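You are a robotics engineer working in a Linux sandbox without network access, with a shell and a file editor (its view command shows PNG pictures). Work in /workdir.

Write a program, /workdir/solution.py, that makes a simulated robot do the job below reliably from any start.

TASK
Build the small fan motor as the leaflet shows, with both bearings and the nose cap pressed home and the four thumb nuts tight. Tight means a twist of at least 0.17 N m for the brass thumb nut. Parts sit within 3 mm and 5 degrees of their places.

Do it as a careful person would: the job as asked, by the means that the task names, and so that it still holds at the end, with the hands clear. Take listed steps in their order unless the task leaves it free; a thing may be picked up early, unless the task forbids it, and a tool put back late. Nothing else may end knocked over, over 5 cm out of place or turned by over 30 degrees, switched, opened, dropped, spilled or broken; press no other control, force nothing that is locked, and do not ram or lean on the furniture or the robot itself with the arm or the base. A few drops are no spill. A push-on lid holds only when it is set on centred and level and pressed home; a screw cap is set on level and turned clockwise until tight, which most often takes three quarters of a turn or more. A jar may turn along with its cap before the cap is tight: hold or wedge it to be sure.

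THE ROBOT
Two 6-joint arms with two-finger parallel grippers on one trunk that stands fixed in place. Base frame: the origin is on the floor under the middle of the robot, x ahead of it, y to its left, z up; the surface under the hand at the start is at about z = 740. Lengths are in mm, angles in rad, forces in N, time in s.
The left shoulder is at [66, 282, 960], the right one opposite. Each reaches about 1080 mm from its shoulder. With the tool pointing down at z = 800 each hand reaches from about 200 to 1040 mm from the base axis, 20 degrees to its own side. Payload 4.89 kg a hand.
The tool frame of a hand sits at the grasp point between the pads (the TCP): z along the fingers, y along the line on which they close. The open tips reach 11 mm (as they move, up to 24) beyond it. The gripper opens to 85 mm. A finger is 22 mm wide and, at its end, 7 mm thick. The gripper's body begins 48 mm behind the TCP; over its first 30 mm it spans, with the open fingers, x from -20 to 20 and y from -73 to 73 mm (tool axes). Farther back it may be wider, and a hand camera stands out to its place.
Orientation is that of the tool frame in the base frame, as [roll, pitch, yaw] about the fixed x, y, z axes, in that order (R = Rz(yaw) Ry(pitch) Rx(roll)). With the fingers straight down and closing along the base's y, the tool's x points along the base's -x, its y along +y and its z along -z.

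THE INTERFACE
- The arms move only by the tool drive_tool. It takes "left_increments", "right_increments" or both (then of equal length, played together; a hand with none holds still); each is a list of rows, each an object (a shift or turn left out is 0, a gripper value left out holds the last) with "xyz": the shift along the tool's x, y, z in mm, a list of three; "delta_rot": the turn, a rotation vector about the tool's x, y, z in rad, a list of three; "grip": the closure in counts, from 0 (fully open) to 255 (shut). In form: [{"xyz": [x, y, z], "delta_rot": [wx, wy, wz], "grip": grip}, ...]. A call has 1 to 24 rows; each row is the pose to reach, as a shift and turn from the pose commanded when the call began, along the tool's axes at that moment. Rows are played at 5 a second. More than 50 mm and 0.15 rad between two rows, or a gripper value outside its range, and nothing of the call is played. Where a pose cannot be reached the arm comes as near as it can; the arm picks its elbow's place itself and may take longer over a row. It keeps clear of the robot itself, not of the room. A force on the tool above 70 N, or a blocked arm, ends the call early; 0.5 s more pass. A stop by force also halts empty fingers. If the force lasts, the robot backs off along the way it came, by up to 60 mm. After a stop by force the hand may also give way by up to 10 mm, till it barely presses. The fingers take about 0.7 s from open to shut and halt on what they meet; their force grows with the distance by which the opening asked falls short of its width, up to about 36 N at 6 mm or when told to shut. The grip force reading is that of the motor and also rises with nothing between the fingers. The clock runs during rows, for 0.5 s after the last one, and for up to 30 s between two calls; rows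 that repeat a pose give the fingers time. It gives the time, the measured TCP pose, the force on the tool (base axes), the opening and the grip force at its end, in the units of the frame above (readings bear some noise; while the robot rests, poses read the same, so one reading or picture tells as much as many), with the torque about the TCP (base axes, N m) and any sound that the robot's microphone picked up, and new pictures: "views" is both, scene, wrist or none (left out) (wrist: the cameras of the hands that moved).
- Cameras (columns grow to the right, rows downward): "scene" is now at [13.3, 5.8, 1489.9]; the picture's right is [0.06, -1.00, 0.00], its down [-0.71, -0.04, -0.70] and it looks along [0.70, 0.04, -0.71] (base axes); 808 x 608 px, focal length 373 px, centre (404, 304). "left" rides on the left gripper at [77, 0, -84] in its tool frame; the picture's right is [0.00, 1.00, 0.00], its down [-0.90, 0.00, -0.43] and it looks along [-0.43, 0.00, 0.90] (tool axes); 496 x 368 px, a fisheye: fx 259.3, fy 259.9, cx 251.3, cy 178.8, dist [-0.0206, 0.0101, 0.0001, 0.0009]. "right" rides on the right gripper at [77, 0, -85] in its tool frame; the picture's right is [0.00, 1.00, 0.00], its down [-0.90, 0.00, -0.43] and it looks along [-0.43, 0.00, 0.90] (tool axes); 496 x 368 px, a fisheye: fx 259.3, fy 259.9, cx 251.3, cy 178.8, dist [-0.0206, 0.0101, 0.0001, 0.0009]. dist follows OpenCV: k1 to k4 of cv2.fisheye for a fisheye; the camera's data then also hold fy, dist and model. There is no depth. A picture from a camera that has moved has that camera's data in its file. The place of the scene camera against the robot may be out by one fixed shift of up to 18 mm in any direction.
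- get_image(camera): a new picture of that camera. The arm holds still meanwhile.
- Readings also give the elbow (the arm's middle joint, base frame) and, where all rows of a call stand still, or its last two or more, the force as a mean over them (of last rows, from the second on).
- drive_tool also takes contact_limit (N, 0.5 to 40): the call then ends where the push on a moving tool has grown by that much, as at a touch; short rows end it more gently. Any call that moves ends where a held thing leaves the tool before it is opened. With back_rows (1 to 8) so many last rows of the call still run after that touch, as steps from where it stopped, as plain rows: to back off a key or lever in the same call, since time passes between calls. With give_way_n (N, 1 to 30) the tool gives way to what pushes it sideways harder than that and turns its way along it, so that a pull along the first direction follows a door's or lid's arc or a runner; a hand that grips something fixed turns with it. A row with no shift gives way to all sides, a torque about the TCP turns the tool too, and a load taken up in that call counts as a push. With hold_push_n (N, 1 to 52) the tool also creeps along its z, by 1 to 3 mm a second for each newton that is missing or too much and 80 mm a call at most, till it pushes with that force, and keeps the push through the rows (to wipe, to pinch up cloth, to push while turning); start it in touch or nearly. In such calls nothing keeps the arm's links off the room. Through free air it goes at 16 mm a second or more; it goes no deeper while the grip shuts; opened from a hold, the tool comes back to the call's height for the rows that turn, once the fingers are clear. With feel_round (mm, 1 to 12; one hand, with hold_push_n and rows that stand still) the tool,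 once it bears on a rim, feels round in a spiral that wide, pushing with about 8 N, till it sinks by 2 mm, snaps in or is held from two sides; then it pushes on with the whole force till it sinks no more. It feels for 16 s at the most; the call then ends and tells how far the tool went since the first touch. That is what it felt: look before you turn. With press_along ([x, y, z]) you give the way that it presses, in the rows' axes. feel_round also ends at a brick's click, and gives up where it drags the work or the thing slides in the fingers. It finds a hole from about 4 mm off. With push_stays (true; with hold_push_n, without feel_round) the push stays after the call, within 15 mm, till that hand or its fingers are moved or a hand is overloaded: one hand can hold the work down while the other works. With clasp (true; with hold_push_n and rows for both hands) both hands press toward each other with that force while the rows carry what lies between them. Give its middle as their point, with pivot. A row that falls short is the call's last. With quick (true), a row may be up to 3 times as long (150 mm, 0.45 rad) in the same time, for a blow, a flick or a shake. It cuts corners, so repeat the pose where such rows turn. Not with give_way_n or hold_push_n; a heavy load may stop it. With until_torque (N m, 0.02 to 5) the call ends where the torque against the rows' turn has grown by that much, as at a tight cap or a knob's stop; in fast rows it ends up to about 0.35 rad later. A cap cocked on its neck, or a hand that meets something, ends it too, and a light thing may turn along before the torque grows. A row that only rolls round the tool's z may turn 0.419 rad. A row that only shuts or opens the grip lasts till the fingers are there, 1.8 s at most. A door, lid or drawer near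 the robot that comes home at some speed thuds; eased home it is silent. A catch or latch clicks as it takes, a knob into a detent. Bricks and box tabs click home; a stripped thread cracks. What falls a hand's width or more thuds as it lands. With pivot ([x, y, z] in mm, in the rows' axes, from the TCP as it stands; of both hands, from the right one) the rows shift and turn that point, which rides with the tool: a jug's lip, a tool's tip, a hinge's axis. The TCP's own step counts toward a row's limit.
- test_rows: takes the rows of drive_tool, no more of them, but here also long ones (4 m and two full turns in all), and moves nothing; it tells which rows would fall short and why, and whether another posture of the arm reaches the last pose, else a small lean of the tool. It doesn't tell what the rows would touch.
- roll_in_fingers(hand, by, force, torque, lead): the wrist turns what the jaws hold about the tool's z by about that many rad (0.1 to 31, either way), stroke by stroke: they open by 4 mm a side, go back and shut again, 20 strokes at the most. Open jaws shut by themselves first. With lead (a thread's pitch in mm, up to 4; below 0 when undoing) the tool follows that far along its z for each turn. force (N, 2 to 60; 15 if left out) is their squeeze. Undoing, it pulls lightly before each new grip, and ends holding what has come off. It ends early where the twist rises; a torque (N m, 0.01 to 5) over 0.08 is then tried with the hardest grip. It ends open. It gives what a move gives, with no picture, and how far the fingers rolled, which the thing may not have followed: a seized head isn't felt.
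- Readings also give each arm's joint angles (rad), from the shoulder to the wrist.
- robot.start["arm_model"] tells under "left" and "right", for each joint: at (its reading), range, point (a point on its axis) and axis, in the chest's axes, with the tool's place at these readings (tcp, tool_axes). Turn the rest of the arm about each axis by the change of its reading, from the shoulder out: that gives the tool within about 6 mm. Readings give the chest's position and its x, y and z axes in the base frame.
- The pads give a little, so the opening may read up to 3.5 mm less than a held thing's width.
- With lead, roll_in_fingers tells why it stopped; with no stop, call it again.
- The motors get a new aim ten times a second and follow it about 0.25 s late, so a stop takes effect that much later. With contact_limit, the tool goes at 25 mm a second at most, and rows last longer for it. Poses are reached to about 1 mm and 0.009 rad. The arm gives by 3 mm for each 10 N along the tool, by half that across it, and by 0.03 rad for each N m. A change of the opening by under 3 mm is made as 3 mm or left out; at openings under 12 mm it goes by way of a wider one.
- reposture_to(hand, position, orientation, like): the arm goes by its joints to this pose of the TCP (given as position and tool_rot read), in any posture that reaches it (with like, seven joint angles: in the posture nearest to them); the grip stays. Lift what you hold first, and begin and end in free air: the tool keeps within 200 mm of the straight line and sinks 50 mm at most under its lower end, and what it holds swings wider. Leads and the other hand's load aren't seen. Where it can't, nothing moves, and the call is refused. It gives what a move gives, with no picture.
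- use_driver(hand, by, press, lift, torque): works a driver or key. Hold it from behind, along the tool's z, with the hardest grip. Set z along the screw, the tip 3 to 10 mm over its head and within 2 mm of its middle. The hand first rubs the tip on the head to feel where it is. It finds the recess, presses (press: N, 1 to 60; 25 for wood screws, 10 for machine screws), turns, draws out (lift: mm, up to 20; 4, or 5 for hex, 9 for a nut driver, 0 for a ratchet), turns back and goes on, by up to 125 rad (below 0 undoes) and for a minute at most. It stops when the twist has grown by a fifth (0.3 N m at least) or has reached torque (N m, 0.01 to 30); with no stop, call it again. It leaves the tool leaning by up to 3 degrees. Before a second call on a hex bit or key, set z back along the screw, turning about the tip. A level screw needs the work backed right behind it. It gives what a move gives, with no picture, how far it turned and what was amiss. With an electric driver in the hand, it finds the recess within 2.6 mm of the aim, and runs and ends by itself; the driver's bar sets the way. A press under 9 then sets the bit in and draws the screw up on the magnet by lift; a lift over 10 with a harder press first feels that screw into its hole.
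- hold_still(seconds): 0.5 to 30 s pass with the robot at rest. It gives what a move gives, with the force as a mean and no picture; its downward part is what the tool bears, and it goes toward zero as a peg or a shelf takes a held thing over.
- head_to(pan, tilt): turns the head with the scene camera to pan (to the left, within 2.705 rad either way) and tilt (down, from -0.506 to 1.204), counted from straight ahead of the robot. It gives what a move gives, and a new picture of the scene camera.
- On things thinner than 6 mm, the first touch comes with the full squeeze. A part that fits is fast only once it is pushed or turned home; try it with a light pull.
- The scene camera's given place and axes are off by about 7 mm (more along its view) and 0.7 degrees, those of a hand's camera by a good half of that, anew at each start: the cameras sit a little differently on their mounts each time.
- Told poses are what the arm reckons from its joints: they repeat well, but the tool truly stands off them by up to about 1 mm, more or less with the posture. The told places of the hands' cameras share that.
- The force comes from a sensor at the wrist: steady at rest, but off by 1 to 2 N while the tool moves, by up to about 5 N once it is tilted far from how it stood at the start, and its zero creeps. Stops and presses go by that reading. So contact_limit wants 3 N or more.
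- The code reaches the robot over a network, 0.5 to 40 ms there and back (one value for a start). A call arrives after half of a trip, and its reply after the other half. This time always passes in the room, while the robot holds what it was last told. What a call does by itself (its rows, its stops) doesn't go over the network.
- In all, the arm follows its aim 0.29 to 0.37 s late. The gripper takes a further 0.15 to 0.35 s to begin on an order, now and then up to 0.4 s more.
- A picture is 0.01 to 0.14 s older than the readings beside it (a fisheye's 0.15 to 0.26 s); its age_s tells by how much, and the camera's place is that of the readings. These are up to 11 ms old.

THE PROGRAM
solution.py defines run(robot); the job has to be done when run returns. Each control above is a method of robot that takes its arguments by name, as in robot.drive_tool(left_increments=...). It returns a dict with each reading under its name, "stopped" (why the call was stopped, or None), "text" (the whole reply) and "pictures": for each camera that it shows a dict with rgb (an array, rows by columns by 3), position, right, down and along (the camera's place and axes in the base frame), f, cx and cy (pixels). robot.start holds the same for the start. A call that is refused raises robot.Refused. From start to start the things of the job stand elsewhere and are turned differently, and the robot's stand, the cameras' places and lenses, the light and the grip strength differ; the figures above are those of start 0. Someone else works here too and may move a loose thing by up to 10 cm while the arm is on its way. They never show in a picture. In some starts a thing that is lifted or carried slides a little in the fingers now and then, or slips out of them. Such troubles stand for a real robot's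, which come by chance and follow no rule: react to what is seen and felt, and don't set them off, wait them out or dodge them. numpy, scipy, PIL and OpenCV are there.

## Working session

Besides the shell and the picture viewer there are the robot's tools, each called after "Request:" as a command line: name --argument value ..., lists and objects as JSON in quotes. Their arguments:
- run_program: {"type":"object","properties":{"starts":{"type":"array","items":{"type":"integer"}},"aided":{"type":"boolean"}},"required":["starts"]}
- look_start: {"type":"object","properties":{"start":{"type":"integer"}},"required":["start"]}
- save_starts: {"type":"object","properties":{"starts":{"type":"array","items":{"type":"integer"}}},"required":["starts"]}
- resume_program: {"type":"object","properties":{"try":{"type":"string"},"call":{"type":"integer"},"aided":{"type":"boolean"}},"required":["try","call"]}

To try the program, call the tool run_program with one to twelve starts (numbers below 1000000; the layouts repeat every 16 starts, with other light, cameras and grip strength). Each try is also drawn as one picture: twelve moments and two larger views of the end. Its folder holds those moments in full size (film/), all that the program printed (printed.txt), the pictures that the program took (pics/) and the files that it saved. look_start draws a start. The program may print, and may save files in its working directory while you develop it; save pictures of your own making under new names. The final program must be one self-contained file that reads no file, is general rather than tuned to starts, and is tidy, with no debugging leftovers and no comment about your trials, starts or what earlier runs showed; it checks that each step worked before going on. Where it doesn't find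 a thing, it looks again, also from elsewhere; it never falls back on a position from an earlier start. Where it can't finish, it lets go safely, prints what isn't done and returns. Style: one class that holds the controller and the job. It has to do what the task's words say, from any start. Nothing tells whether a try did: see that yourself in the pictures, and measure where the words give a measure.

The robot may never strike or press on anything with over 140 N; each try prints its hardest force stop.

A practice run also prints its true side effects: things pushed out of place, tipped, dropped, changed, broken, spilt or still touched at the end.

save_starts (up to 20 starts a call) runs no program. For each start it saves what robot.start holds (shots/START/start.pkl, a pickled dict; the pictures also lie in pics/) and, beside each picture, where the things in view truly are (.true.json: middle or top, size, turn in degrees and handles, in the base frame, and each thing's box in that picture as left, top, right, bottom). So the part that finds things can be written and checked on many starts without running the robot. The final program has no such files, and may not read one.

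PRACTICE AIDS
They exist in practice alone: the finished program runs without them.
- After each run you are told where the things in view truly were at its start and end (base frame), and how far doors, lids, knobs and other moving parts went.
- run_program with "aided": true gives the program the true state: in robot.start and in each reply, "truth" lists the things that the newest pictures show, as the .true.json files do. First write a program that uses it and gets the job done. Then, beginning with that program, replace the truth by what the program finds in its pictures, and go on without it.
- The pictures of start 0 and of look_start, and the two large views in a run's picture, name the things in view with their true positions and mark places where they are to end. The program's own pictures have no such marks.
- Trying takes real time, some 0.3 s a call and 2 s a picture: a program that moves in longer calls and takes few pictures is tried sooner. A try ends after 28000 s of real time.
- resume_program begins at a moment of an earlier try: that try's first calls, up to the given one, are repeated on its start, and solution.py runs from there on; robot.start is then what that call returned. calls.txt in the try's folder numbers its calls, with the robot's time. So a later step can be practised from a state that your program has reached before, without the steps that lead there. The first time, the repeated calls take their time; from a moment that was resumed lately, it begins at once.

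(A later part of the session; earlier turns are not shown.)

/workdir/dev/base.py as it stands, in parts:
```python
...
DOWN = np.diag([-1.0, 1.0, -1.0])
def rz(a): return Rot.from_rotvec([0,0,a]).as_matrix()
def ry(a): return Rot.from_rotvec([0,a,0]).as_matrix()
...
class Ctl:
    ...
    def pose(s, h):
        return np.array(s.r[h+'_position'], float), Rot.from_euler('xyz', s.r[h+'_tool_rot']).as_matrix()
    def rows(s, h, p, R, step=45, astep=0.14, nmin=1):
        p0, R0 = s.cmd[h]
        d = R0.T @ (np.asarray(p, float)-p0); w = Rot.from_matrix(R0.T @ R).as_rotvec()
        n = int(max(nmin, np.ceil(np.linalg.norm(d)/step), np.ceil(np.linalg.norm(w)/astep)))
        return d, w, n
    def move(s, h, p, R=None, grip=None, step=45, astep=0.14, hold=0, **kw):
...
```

Request:
run_program --starts '[3]' --aided true

```text
start 3: the program ran to its end; ended at 26 s after 17 calls; force stops 0; side effects: none; picture: runs/002_start3/film.png
truly, at the start (base frame, mm): short spacer middle [804.0, 356.0, 763.0], turned 166.0 degrees; long spacer middle [508.0, -247.0, 766.0], turned 167.0 degrees; short spacer middle [712.0, 401.0, 763.0], turned -118.0 degrees; long spacer middle [623.0, -231.0, 766.0], turned 29.0 degrees; short spacer middle [814.0, 408.0, 751.0], turned 162.0 degrees; long spacer middle [789.0, -356.0, 766.0], turned 35.0 degrees; short spacer middle [544.0, 431.0, 751.0], turned 140.0 degrees; long spacer middle [677.0, -388.0, 754.0], turned -164.0 degrees; wound stator middle [517.0, 2.0, 770.0], turned 38.0 degrees; cage rotor middle [763.0, 137.0, 815.0], turned -146.0 degrees; motor front plate middle [505.0, -122.0, 761.0], turned -2.0 degrees; shaft collar middle [780.0, 437.0, 749.0], turned 2.0 degrees; blue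 fan middle [720.0, -139.0, 763.0], turned -90.0 degrees; sealed bearing middle [484.0, 283.0, 751.0], turned 164.0 degrees; sealed bearing middle [711.0, 341.0, 756.0], turned 16.0 degrees; brass thumb nut middle [616.0, -187.0, 764.0], turned -107.0 degrees
truly, at the end (base frame, mm): short spacer middle [804.0, 356.0, 763.0], turned 166.0 degrees; long spacer middle [508.0, -247.0, 766.0], turned 167.0 degrees; short spacer middle [712.0, 401.0, 763.0], turned -118.0 degrees; long spacer middle [623.0, -231.0, 766.0], turned 29.0 degrees; short spacer middle [814.0, 408.0, 751.0], turned 162.0 degrees; long spacer middle [789.0, -356.0, 766.0], turned 35.0 degrees; short spacer middle [544.0, 431.0, 751.0], turned 140.0 degrees; long spacer middle [677.0, -388.0, 754.0], turned -164.0 degrees; wound stator middle [517.0, 2.0, 770.0], turned 38.0 degrees; cage rotor middle [763.0, 137.0, 815.0], turned -146.0 degrees; motor front plate middle [505.0, -122.0, 761.0], turned -2.0 degrees; shaft collar middle [780.0, 437.0, 749.0], turned 2.0 degrees; blue fan middle [720.0, -139.0, 763.0], turned -90.0 degrees; sealed bearing middle [484.0, 283.0, 751.0], turned 164.0 degrees; sealed bearing middle [711.0, 341.0, 756.0], turned 16.0 degrees; brass thumb nut middle [616.0, -187.0, 764.0], turned -107.0 degrees
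 "right joints allow a turn about the tool's z of": [2.967, -3.142], 'chest position': [-0.0, -0.0, 960.0], 'chest axes': [[1.0, 0.0, 0.0], [0.0, 1.0, 0.0], [0.0, 0.0, 1.0]], 'head pan, tilt': [-0.007, 0.859], 'truth': [{'name': 'short spacer', 'centre': [804.0, 356.0, 763.0], 'size': [13.0, 13.0, 22.0], 'yaw': 166.0, 'tilt': 0, 'foot_top_z': [752.0, 774.0]}, {'name': 'long spacer', 'centre': [508.0, -247.0, 766.0], 'size': [13.0, 13.0, 28.0], 'yaw': 167.0, 'tilt': 0, 'foot_top_z': [752.0, 780.0]}, {'name': 'short spacer', 'centre': [712.0, 401.0, 763.0], 'size': [13.0, 13.0, 22.0], 'yaw': -118.0, 'tilt': 0, 'foot_top_z': [752.0, 774.0]}, {'name': 'long spacer', 'centre': [623.0, -231.0, 766.0], 'size': [13.0, 13.0, 28.0], 'yaw': 29.0, 'tilt': 0, 'foot_top_z': [752.0, 780.0]}, {'name': 'short spacer', 'centre': [814.0, 408.0, 751.0], 'size': [13.0, 13.0, 22.0], 'yaw': 162.0, 'tilt': 0, 'foot_top_z': [740.0, 762.0]}, {'name': 'long spacer', 'centre': [789.0, -356.0, 766.0], 'size': [13.0, 13.0, 28.0], 'yaw': 35.0, 'tilt': 0, 'foot_top_z': [752.0, 780.0]}, {'name': 'short spacer', 'centre': [544.0, 431.0, 751.0], 'size': [13.0, 13.0, 22.0], 'yaw': 140.0, 'tilt': 0, 'foot_top_z': [740.0, 762.0]}, {'name': 'long spacer', 'centre': [677.0, -388.0, 754.0], 'size': [13.0, 13.0, 28.0], 'yaw': -164.0, 'tilt': 0, 'foot_top_z': [740.0, 768.0]}, {'name': 'wound stator', 'centre': [517.0, 2.0, 770.0], 'size': [80.0, 80.0, 37.0], 'yaw': 38.0, 'tilt': 0, 'foot_top_z': [752.0, 789.0]}, {'name': 'cage rotor', 'centre': [763.0, 137.0, 815.0], 'size': [41.0, 41.0, 127.0], 'yaw': -146.0, 'tilt': 0, 'foot_top_z': [752.0, 879.0]}, {'name': 'motor front plate', 'centre': [505.0, -122.0, 761.0], 'size': [80.0, 80.0, 18.0], 'yaw': -2.0, 'tilt': 0, 'foot_top_z': [752.0, 770.0]}, {'name': 'shaft collar',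 'centre': [780.0, 437.0, 749.0], 'size': [18.0, 17.0, 14.0], 'yaw': 2.0, 'tilt': 90, 'foot_top_z': [736.0, 761.0]}, {'name': 'blue fan', 'centre': [720.0, -139.0, 763.0], 'size': [117.0, 121.0, 22.0], 'yaw': -90.0, 'tilt': 0, 'foot_top_z': [752.0, 774.0]}, {'name': 'sealed bearing', 'centre': [484.0, 283.0, 751.0], 'size': [30.0, 30.0, 9.0], 'yaw': 164.0, 'tilt': 30, 'foot_top_z': [738.0, 764.0]}, {'name': 'sealed bearing', 'centre': [711.0, 341.0, 756.0], 'size': [30.0, 30.0, 9.0], 'yaw': 16.0, 'tilt': 0, 'foot_top_z': [752.0, 761.0]}, {'name': 'brass thumb nut', 'centre': [616.0, -187.0, 764.0], 'size': [21.0, 21.0, 24.0], 'yaw': -107.0, 'tilt': 0, 'foot_top_z': [752.0, 776.0]}]}
```

```bash
cd /workdir; ls runs/002_start3 runs/002_start3/*/ | head -80; cut -c1-1500 runs/002_start3/printed.txt | tail -42; cat runs/002_start3/calls.txt | cut -c1-200
```

```text
runs/002_start3:
calls.txt
film
film.png
pics
printed.txt
solution.py

runs/002_start3/film/:
00_0s.png
01_0s.png
02_5s.png
03_5s.png
04_11s.png
05_11s.png
06_17s.png
07_17s.png
08_23s.png
09_23s.png
10_26s.png
11_26s.png

runs/002_start3/pics/:
000_left.json
000_left.png
000_right.json
000_right.png
000_scene.json
000_scene.png
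003_right.json
003_right.png
005_right.json
005_right.png
006_right.json
006_right.png
007_right.json
007_right.png
008_right.json
008_right.png
010_right.json
010_right.png
011_right.json
011_right.png
012_right.json
012_right.png
013_right.json
013_right.png
015_right.json
015_right.png
016_right.json
016_right.png
017_right.json
017_right.png
018_right.json
018_right.png
020_right.json
020_right.png
021_right.json
021_right.png
chest position: [-0.0, -0.0, 960.0]
chest axes: [[1.0, 0.0, 0.0], [0.0, 1.0, 0.0], [0.0, 0.0, 1.0]]
head pan, tilt: [-0.007, 0.859]
0 [ 884.2825341    70.         1010.83661681] [884.3, 69.6, 1011.0] None
1 [ 879.3825341     0.         1010.83661681] [879.3, -0.5, 1010.8] None
2 [ 874.4825341   -70.         1010.83661681] [874.6, -69.7, 1010.7] None
3 [ 869.5825341  -140.         1010.83661681] [869.7, -140.3, 1011.3] None
4 [ 864.6825341  -210.         1010.83661681] [864.1, -210.2, 1010.6] None
5 [ 844.6825341  -210.          940.83661681] [844.7, -210.1, 940.5] None
6 [ 849.5825341  -140.          940.83661681] [849.6, -139.5, 941.1] None
7 [854.4825341  -70.         940.83661681] [854.2, -70.0, 940.7] None
8 [859.3825341    0.         940.83661681] [859.1, -0.2, 940.9] None
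9 [864.2825341   70.         940.83661681] [863.9, 69.9, 940.9] None
10 [851.41992904  70.         879.15014728] [851.0, 69.8, 879.5] None
11 [846.51992904   0.         879.15014728] [846.5, -0.7, 879.5] None
12 [841.61992904 -70.         879.15014728] [841.4, -69.9, 879.5] None
13 [ 836.71992904 -140.          879.15014728] [836.3, -139.8, 879.3] None
14 [ 831.81992904 -210.          879.15014728] [832.3, -210.3, 879.1] None
time_s: 26.2
left_position: [559.8, 379.7, 1079.9]
left_tool_rot: [-3.141, 0.0, -3.142]
left_ft_force: [0.1, 0.2, 0.4]
left_mean force: [0.32, 0.21, 0.35]
left_moment: [-0.02, 0.02, -0.01]
left_opening: 85.2
left_finger_force: 0.0
left_joint angles: [-0.19, -0.009, 0.0, 1.742, 1.733, 1.571, -0.19]
left_elbow: [57.0, 412.0, 1385.0]
right_position: [832.3, -210.3, 879.1]
right_tool_rot: [-3.14, 0.6, 3.14]
right_ft_force: [-1.1, -1.6, 0.5]
right_mean force: [-1.3, -1.89, 0.71]
right_moment: [0.21, -0.05, 0.17]
right_opening: 85.2
right_finger_force: 0.0
right_joint angles: [0.119, 0.714, 0.0, 1.576, 2.887, 1.639, 0.098]
right_elbow: [336.2, -380.1, 1280.8]
right joints allow a turn about the tool's z of: [2.967, -3.142]
chest position: [-0.0, -0.0, 960.0]
chest axes: [[1.0, 0.0, 0.0], [0.0, 1.0, 0.0], [0.0, 0.0, 1.0]]
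head pan, tilt: [-0.007, 0.859]
{'stopped': None, 'time_s': 26.2, 'left_position': [559.8, 379.7, 1079.9], 'left_tool_rot': [-3.141, 0.0, -3.142], 'left_ft_force': [0.1, 0.2, 0.4], 'left_mean force': [0.32, 0.21, 0.35], 'left_moment': [-0.02, 0.02, -0.01], 'left_opening': 85.2, 'left_finger_force': 0.0, 'left_joint angles': [-0.19, -0.009, 0.0, 1.742, 1.733, 1.571, -0.19], 'left_elbow': [57.0, 412.0, 1385.0], 'right_position': [832.3, -210.3, 879.1], 'right_tool_rot': [-3.14, 0.6, 3.14], 'right_ft_force': [-1.1, -1.6, 0.5], 'right_mean force': [-1.3, -1.89, 0.71], 'right_moment': [0.21, -0.05, 0.17], 'right_opening': 85.2, 'right_finger_force': 0.0, 'right_joint angles': [0.119, 0.714, 0.0, 1.576, 2.887, 1.639, 0.098], 'right_elbow': [336.2, -380.1, 1280.8], "right joints allow a turn about the tool's z of": [2.967, -3.142], 'chest position': [-0.0, -0.0, 960.0], 'chest axes': [[1.0, 0.0, 0.0], [0.0, 1.0, 0.0], [0.0, 0.0, 1.0]], 'head pan, tilt': [-0.007, 0.859], 'truth': [{'name': 'short spacer', 'centre': [804.0, 356.0, 763.0], 'size': [13.0, 13.0, 22.0], 'yaw': 166.0, 'tilt': 0, 'foot_top_z': [752.0, 774.0]}, {'name': 'long spacer', 'centre': [508.0, -247.0, 766.0], 'size': [13.0, 13.0, 28.0], 'yaw': 167.0, 'tilt': 0, 'foot_top_z': [752.0, 780.0]}, {'name': 'short spacer', 'centre': [712.0, 401.0, 763.0], 'size': [13.0, 13.0, 22.0], 'yaw': -118.0, 'tilt': 0, 'foot_top_z': [752.0, 774.0]}, {'name': 'long spacer', 'centre': [623.0, -231.0, 766.0], 'size': [13.0, 13.0, 28.0], 'yaw': 29.0, 'tilt': 0, 'foot_t
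1 1.3 s drive_tool
2 3.8 s drive_tool
3 5.4 s drive_tool
4 7.1 s drive_tool
5 8.5 s drive_tool
6 10.0 s drive_tool
7 11.5 s drive_tool
8 12.9 s drive_tool
9 14.4 s drive_tool
10 15.9 s drive_tool
11 17.4 s drive_tool
12 18.8 s drive_tool
13 20.3 s drive_tool
14 21.8 s drive_tool
15 23.3 s drive_tool
16 24.7 s drive_tool
17 26.2 s drive_tool
```

```bash
cd /workdir; python3 -c "
import cv2,glob,numpy as np
fs=sorted(glob.glob('runs/002_start3/pics/*_right.png'))[1:]
ims=[cv2.imread(f)[::-1,::-1] for f in fs]
ims[5:10]=ims[5:10][::-1]
cv2.imwrite('m0.png',np.vstack([np.hstack([ims[r*5+c] for c in (0,2,4)]) for r in range(3)]))
"
```

```text
(no output)
```

View /workdir/m0.png

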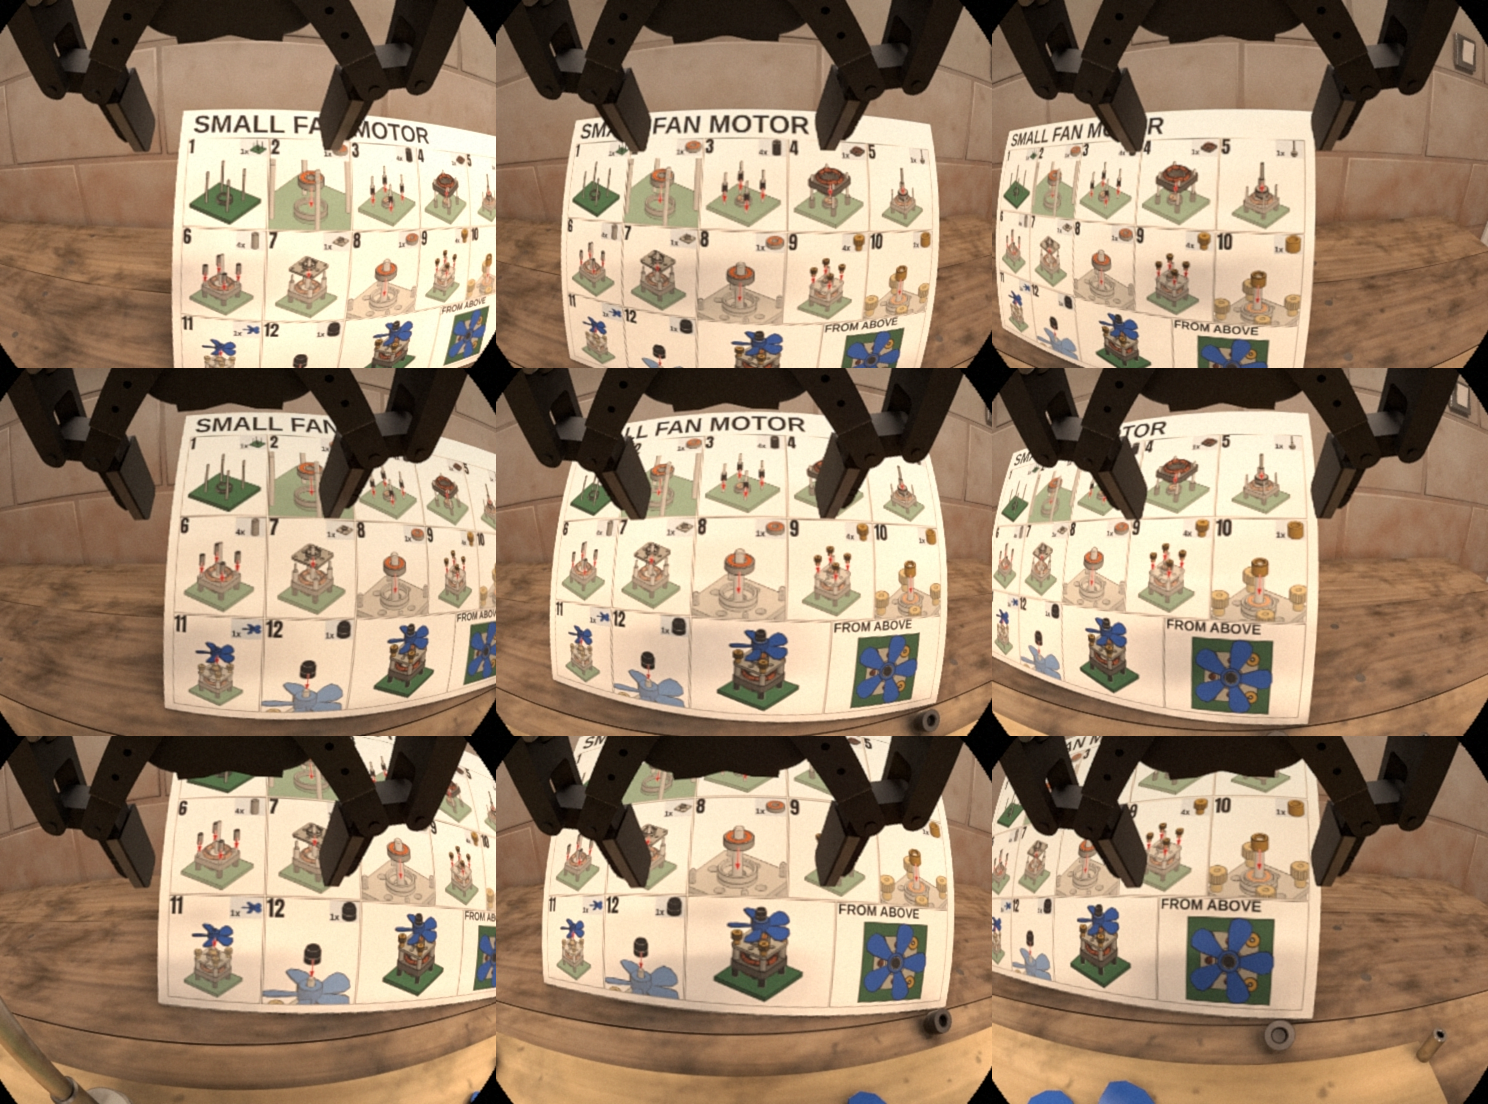

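```bash
cd /workdir; python3 -c "
import cv2,glob,numpy as np
fs=sorted(glob.glob('runs/002_start3/pics/*_right.png'))[1:]
ims=[cv2.imread(f)[::-1,::-1] for f in fs]
ims[5:10]=ims[5:10][::-1]
def z(i,x,y,w=250,h=110): return cv2.resize(ims[i][y:y+h,x:x+w],None,fx=3,fy=3,interpolation=cv2.INTER_LANCZOS4)
cv2.imwrite('m0.png',np.vstack([np.hstack([z(0,170,130),z(3,120,130)]),np.hstack([z(5,170,145),z(8,120,145)]),np.hstack([z(10,150,160),z(13,110,160)])]))
"
```

```text
(no output)
```

View /workdir/m0.png

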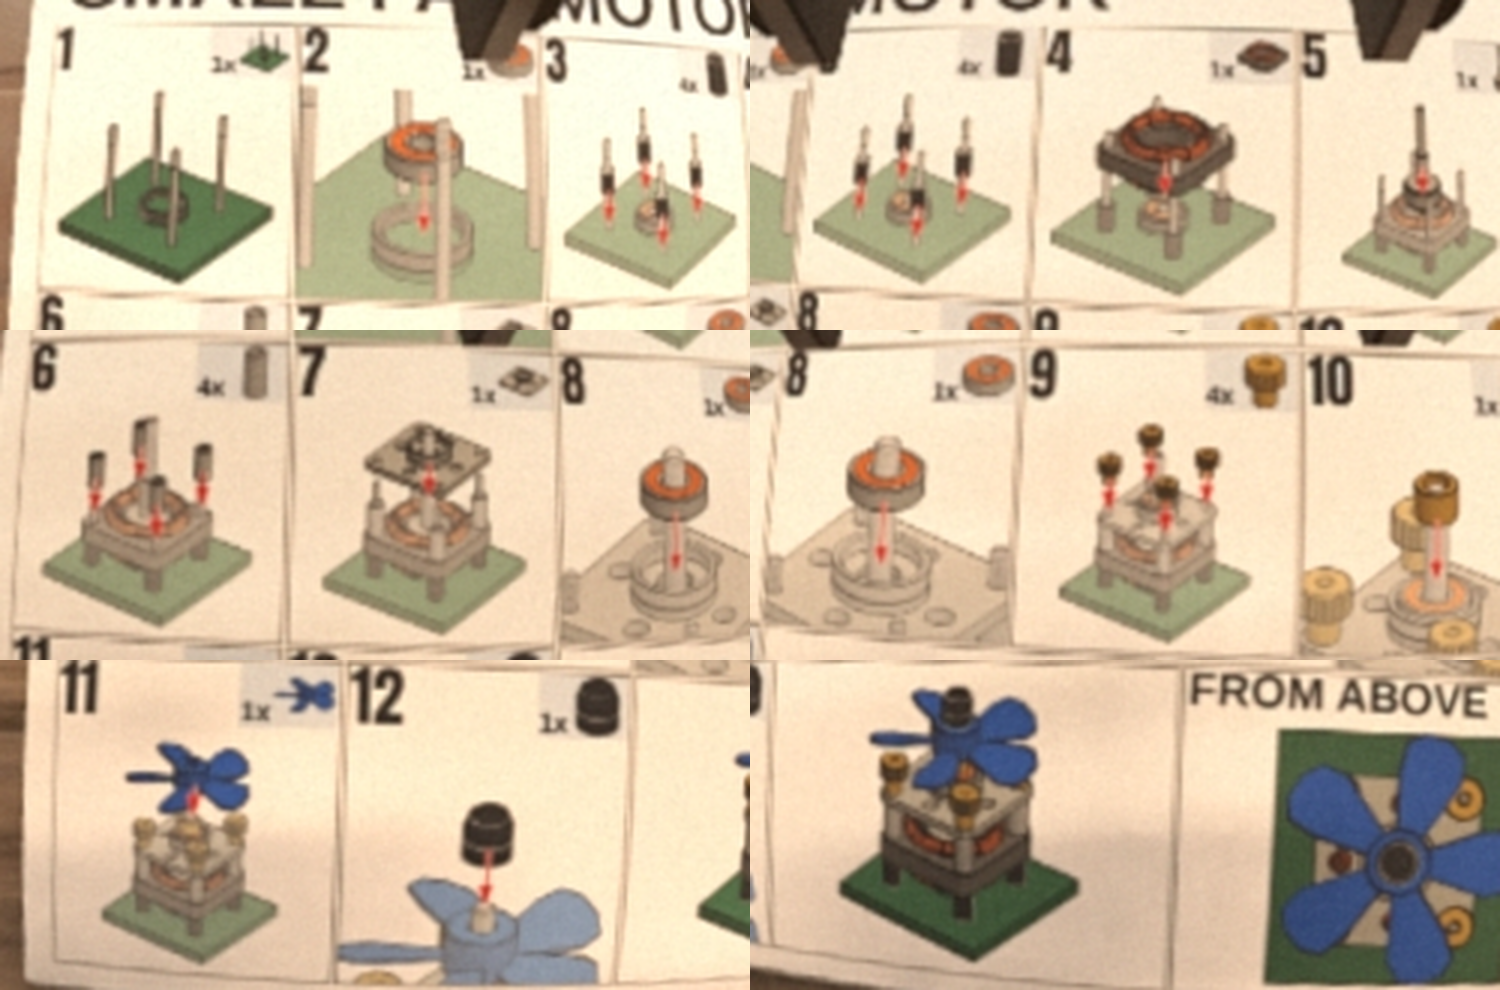

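```bash
cd /workdir; cat > dev/e2.py <<'E'
def run(robot):
    c = Ctl(robot)
    T = robot.start['truth']
    print([k for k in robot.start])
    def look(h,name,x,y,z,tilts=(0.0,-0.6)):
        for t in tilts:
            R = ry(t)@DOWN
            p = np.array([x,y,z])-R@np.array([35,0,32.])
            p[2]=max(p[2],z+28)
            c.move(h,[c.cmd[h][0][0],c.cmd[h][0][1],930])
            c.move(h,[p[0],p[1],930],R)
            r=c.move(h,p,R,hold=2,views='wrist')
            print(name,t,r['stopped'],r['time_s'])
        c.move(h,[c.cmd[h][0][0],c.cmd[h][0][1],930],DOWN)
    look('left','base',642,27,860)
    look('left','rotor',763,137,880)
    look('left','stator',517,2,790)
    look('left','bearing',484,283,770)
    look('left','short',544,431,765)
    look('left','bearing',711,341,775)
    look('left','collar',780,437,775)
    c.move('left',[560,380,1080])
    look('right','plate',505,-122,785)
    look('right','nut',616,-187,780)
    look('right','fan',720,-139,775)
    look('right','long',677,-388,775)
    look('right','long',508,-247,780)
E
cat dev/base.py dev/e2.py > solution.py
```

```text
(no output)
```

Request:
run_program --starts '[3]' --aided true

```text
start 3: the program ran to its end; ended at 126 s after 85 calls; force stops 0; side effects: none; picture: runs/003_start3/film.png
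truly, at the start (base frame, mm): short spacer middle [804.0, 356.0, 763.0], turned 166.0 degrees; long spacer middle [508.0, -247.0, 766.0], turned 167.0 degrees; short spacer middle [712.0, 401.0, 763.0], turned -118.0 degrees; long spacer middle [623.0, -231.0, 766.0], turned 29.0 degrees; short spacer middle [814.0, 408.0, 751.0], turned 162.0 degrees; long spacer middle [789.0, -356.0, 766.0], turned 35.0 degrees; short spacer middle [544.0, 431.0, 751.0], turned 140.0 degrees; long spacer middle [677.0, -388.0, 754.0], turned -164.0 degrees; wound stator middle [517.0, 2.0, 770.0], turned 38.0 degrees; cage rotor middle [763.0, 137.0, 815.0], turned -146.0 degrees; motor front plate middle [505.0, -122.0, 761.0], turned -2.0 degrees; shaft collar middle [780.0, 437.0, 749.0], turned 2.0 degrees; blue fan middle [720.0, -139.0, 763.0], turned -90.0 degrees; sealed bearing middle [484.0, 283.0, 751.0], turned 164.0 degrees; sealed bearing middle [711.0, 341.0, 756.0], turned 16.0 degrees; brass thumb nut middle [616.0, -187.0, 764.0], turned -107.0 degrees
truly, at the end (base frame, mm): short spacer middle [804.0, 356.0, 763.0], turned 166.0 degrees; long spacer middle [508.0, -247.0, 766.0], turned 167.0 degrees; short spacer middle [712.0, 401.0, 763.0], turned -118.0 degrees; long spacer middle [623.0, -231.0, 766.0], turned 29.0 degrees; short spacer middle [814.0, 408.0, 751.0], turned 162.0 degrees; long spacer middle [789.0, -356.0, 766.0], turned 35.0 degrees; short spacer middle [544.0, 431.0, 751.0], turned 140.0 degrees; wound stator middle [517.0, 2.0, 770.0], turned 38.0 degrees; cage rotor middle [763.0, 137.0, 815.0], turned -146.0 degrees; motor front plate middle [505.0, -122.0, 761.0], turned -2.0 degrees; shaft collar middle [780.0, 437.0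, 749.0], turned 2.0 degrees; blue fan middle [720.0, -139.0, 763.0], turned -90.0 degrees; sealed bearing middle [484.0, 283.0, 751.0], turned 164.0 degrees; sealed bearing middle [711.0, 341.0, 756.0], turned 16.0 degrees; brass thumb nut middle [616.0, -187.0, 764.0], turned -107.0 degrees; brass thumb nut middle [728.0, -366.0, 752.0], turned -119.0 degrees
['stopped', 'text', 'time_s', 'left_position', 'left_tool_rot', 'left_ft_force', 'left_moment', 'left_opening', 'left_finger_force', 'left_joint angles', 'left_elbow', 'right_position', 'right_tool_rot', 'right_ft_force', 'right_moment', 'right_opening', 'right_finger_force', 'right_joint angles', 'right_elbow', 'chest position', 'chest axes', 'head pan, tilt', 'truth', 'pictures', 'arm_model']
base 0.0 None 4.8
base -0.6 None 8.6
rotor 0.0 None 14.0
rotor -0.6 None 18.0
stator 0.0 None 24.1
stator -0.6 None 28.6
bearing 0.0 None 34.9
bearing -0.6 None 39.5
short 0.0 None 45.2
short -0.6 None 49.8
bearing 0.0 None 55.8
bearing -0.6 None 60.4
collar 0.0 None 65.8
collar -0.6 None 70.4
plate 0.0 None 78.4
plate -0.6 None 83.0
nut 0.0 None 88.6
nut -0.6 None 93.2
fan 0.0 None 98.9
fan -0.6 None 103.5
long 0.0 None 109.5
long -0.6 None 114.1
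long 0.0 None 120.0
long -0.6 None 124.6
```

```bash
cd /workdir; cat > mont.py <<'E'
import cv2,glob,sys,numpy as np,os
# usage: mont.py out cols scale crop(x0,y0,x1,y1|-) files...
out,cols,sc,crop=sys.argv[1],int(sys.argv[2]),float(sys.argv[3]),sys.argv[4]
ims=[]
for f in sys.argv[5:]:
    im=cv2.imread(f)
    if crop!='-':
        x0,y0,x1,y1=map(int,crop.split(',')); im=im[y0:y1,x0:x1]
    im=cv2.resize(im,None,fx=sc,fy=sc,interpolation=cv2.INTER_CUBIC if sc>=1 else cv2.INTER_AREA)
    cv2.putText(im,os.path.basename(f)[:-4],(3,14),0,0.5,(0,255,255),1)
    ims.append(im)
H=max(i.shape[0] for i in ims);W=max(i.shape[1] for i in ims)
ims=[cv2.copyMakeBorder(i,0,H-i.shape[0],0,W-i.shape[1],0) for i in ims]
while len(ims)%cols: ims.append(np.zeros_like(ims[0]))
cv2.imwrite(out,np.vstack([np.hstack(ims[i:i+cols]) for i in range(0,len(ims),cols)]))
E
F=$(ls runs/003_start3/pics/*.png | grep -v 000_); python3 mont.py m0.png 4 1.6 130,40,370,300 $(echo $F | cut -d' ' -f1-12);  python3 mont.py m1.png 4 1.6 130,40,370,300 $(echo $F | cut -d' ' -f13-24)
```

```text
(no output)
```

View /workdir/m0.png

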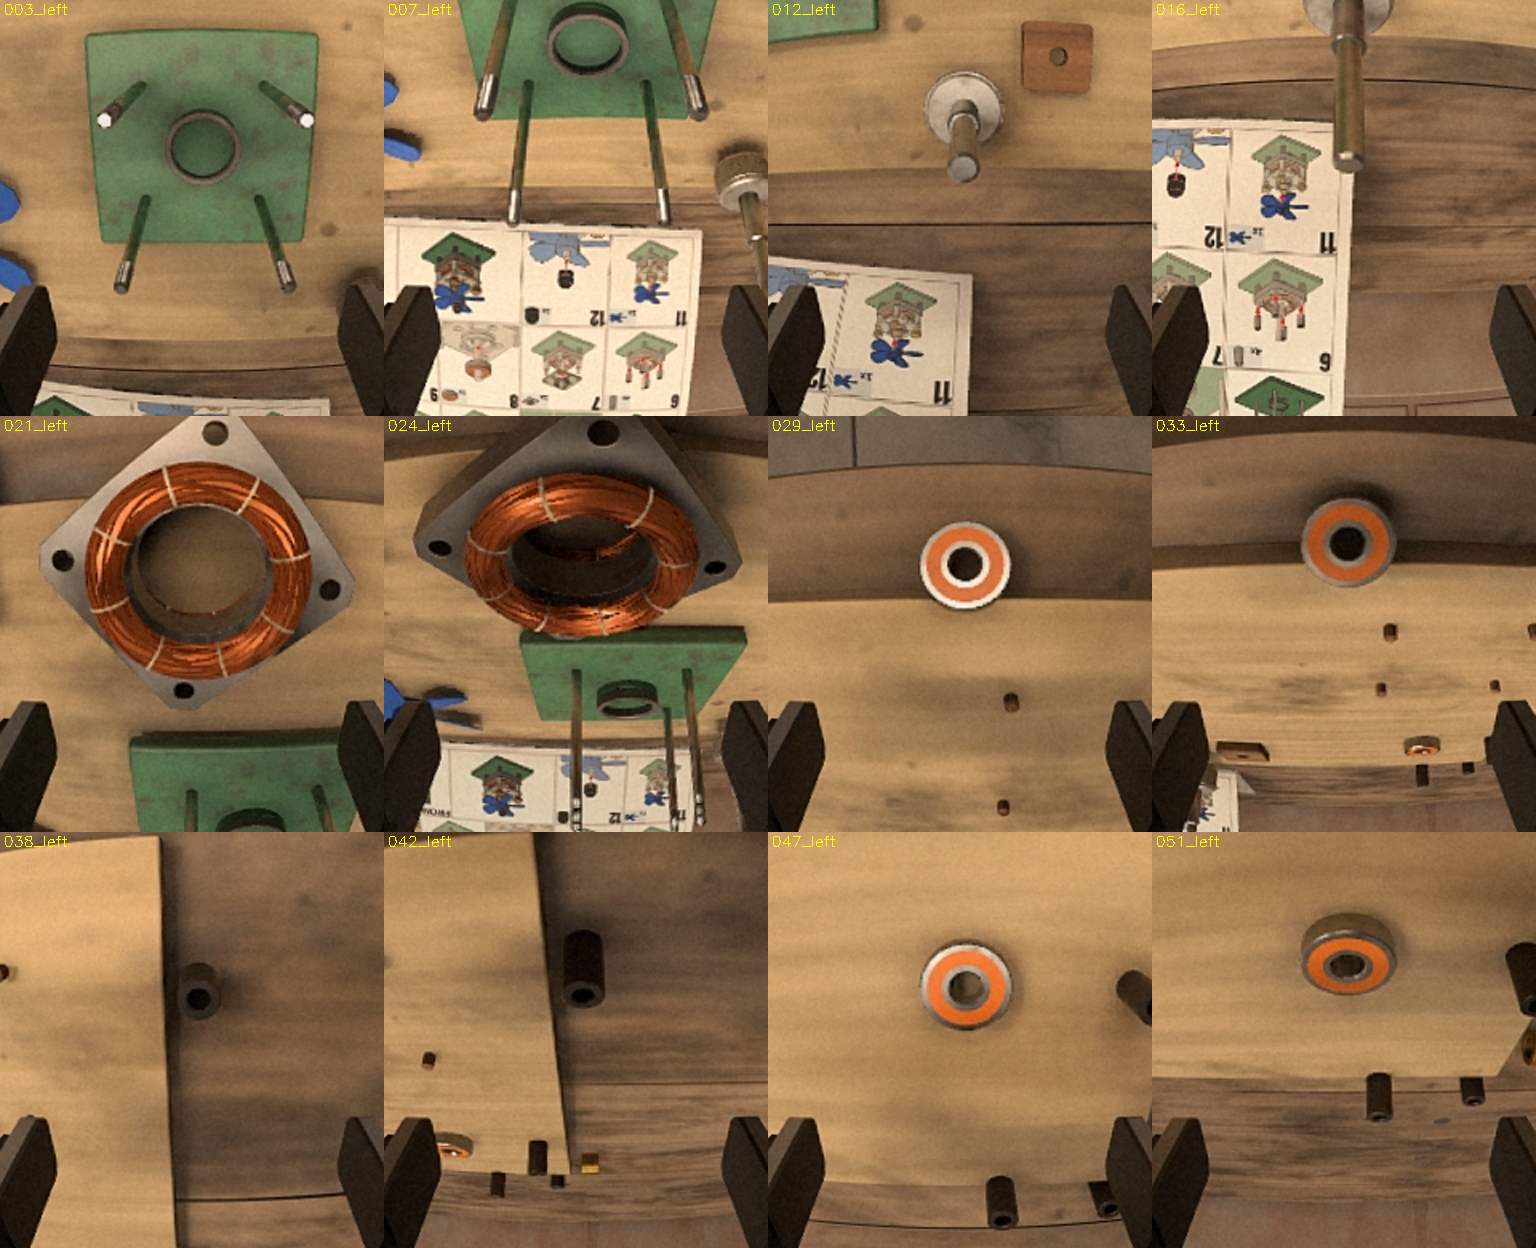

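View /workdir/m1.png

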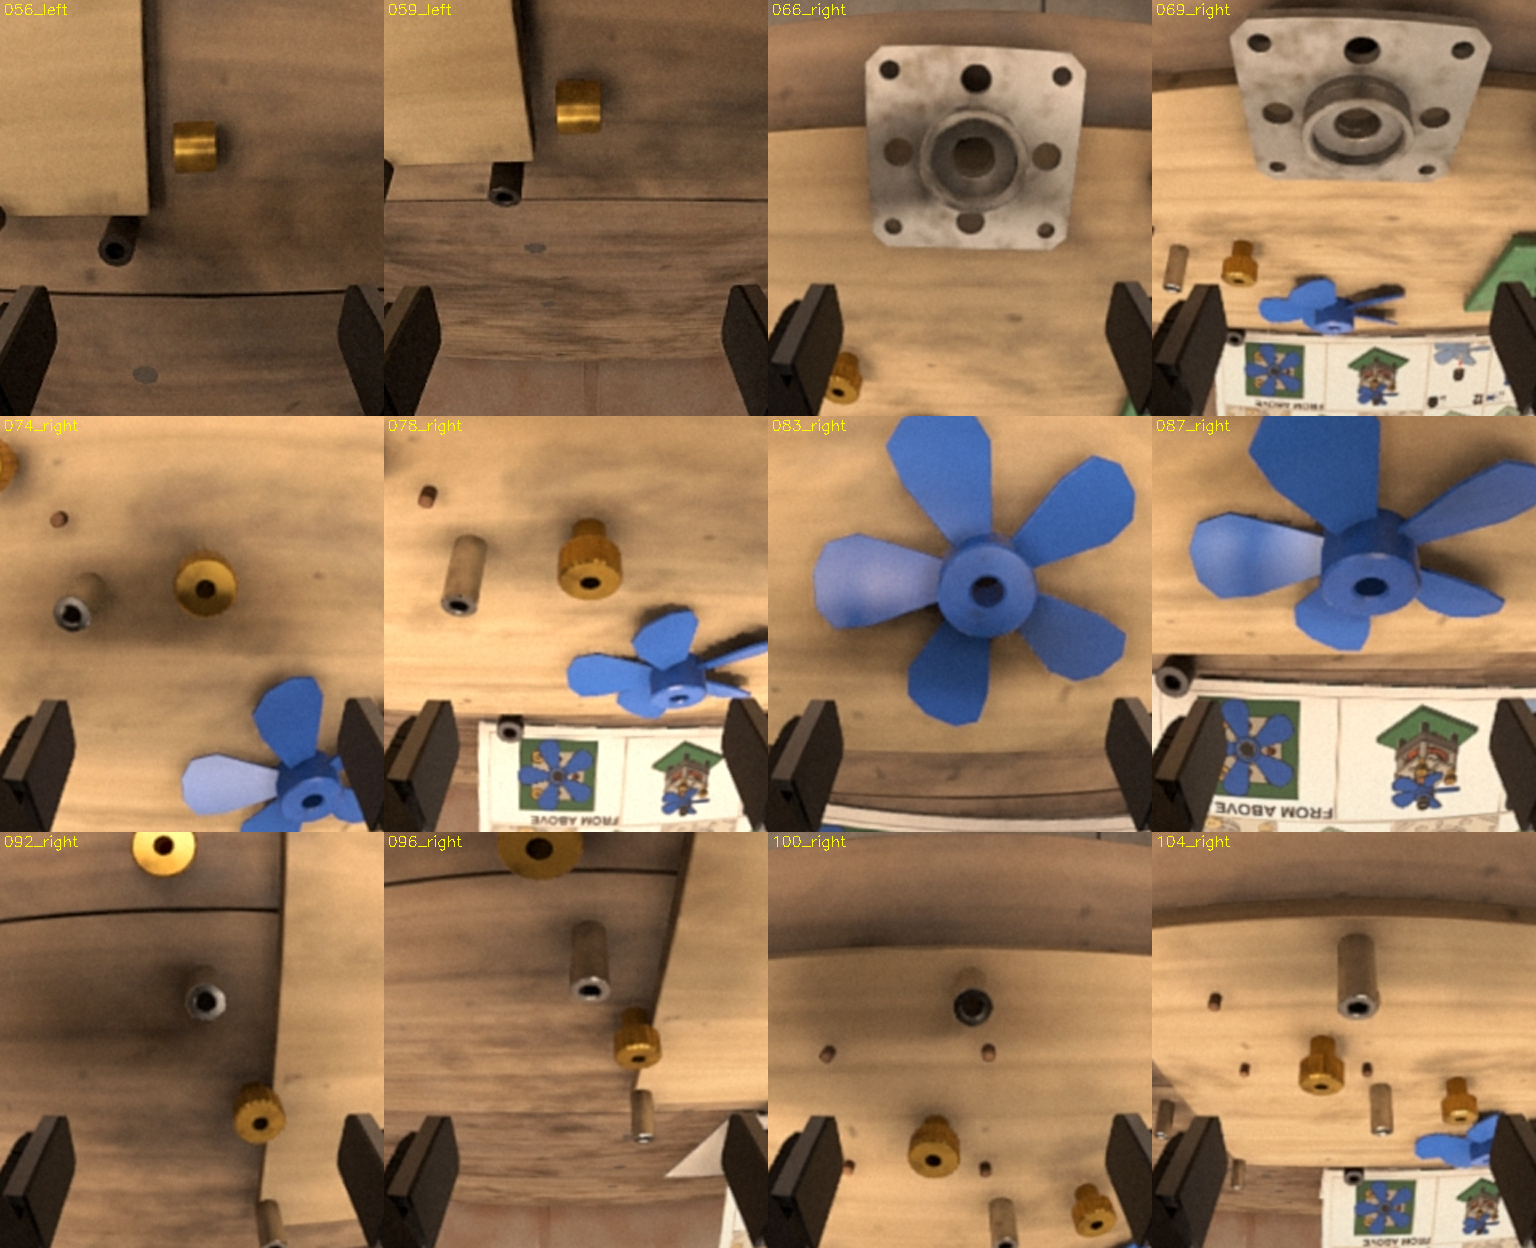

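```bash
cd /workdir; cat >> dev/base.py <<'E'
    def both(s, goals, step=45, astep=0.14, hold=0, **kw):
        plan = {h: s.rows(h, p, R, step, astep) for h, (p, R) in goals.items()}
        n = max(v[2] for v in plan.values())
        if n > 24-hold:
            mid = {h: (s.cmd[h][0]+s.cmd[h][1]@d/2, s.cmd[h][1]@Rot.from_rotvec(w/2).as_matrix()) for h,(d,w,_) in plan.items()}
            s.both(mid, step, astep); return s.both(goals, step, astep, hold, **kw)
        a = {h+'_increments': [dict(xyz=(d*min(i+1,n)/n).tolist(), delta_rot=(w*min(i+1,n)/n).tolist()) for i in range(n+hold)] for h,(d,w,_) in plan.items()}
        s.r = s.robot.drive_tool(**a, **kw)
        for h,(p,R) in goals.items():
            s.cmd[h] = s.pose(h) if s.r['stopped'] else (np.array(p,float),R)
        return s.r

def scene_base(pic):
    im = cv2.GaussianBlur(pic['rgb'].astype(np.float32),(0,0),1.0)+4
    g = np.log(im[...,1]/np.maximum(im[...,0],im[...,2]))
    m = cv2.morphologyEx((g>0.12).astype(np.uint8),cv2.MORPH_CLOSE,np.ones((5,5)))
    n,lab,st,ce = cv2.connectedComponentsWithStats(m)
    k = 1+np.argmax(st[1:,4]); u,v = ce[k]
    r = pic['along']+pic['right']*(u-pic['cx'])/pic['f']+pic['down']*(v-pic['cy'])/pic['f']
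    return pic['position']+r*(760-pic['position'][2])/r[2]
E
cat > dev/e3.py <<'E'
def run(robot):
    t0=time.time()
    c = Ctl(robot)
    log=[]
    def rec(tag,r):
        log.append(dict(tag=tag,pics=r['pictures'],r={k:v for k,v in r.items() if k!='pictures'}))
    rec('start',robot.start)
    r=c.both({'left':([500,380,1020],DOWN),'right':([500,-380,1020],DOWN)},views='scene'); rec('scene',r)
    b = scene_base(r['pictures']['scene']); 
    for h,sg in (('left',1),('right',-1)):
        for yaw,z,off in ((0,915,0),(1.3,925,0),(2.5,915,0),(0.3,990,30),(-1.3,925,0),(-2.5,915,0)):
            R=rz(yaw)@DOWN
            if yaw==0: c.move(h,[b[0],b[1],1000],R)
            r=c.move(h,np.array([b[0],b[1],z])-R@np.array([20+off,0,0]),R,hold=2,views='wrist'); rec('cal',r)
        c.move(h,[b[0]-40,b[1]+sg*400,950],DOWN)
    R=ry(0.25)@DOWN
    for dx,dy in ((100,400),(100,260),(100,130),(-70,130),(-70,260),(-70,400)):
        r=c.both({h:([b[0]+dx+50,b[1]+sg*dy,930],R) for h,sg in (('left',1),('right',-1))},hold=2,views='wrist'); rec('survey',r)
        if r['stopped']: print(r['stopped'])
    pickle.dump(dict(b=b,log=log),open('data.pkl','wb'))
    print(b.round(),'wall',time.time()-t0, time.time())
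E
cat dev/base.py dev/e3.py > solution.py; python3 -c "
import pickle,sys
exec(open('dev/base.py').read())
for s in range(16): print(s,scene_base(pickle.load(open(f'shots/{s}/start.pkl','rb'))['pictures']['scene']).round())
"
```

```text
0 [797.  42. 760.]
1 [670.  -6. 760.]
2 [708. -13. 760.]
3 [640.  28. 760.]
4 [ 802. -120.  760.]
5 [ 678. -121.  760.]
6 [606.  82. 760.]
7 [701. -84. 760.]
8 [659. -28. 760.]
9 [820. -19. 760.]
10 [ 715. -115.  760.]
11 [614.  22. 760.]
12 [818.  31. 760.]
13 [635. -27. 760.]
14 [804.  31. 760.]
15 [ 748. -114.  760.]
```

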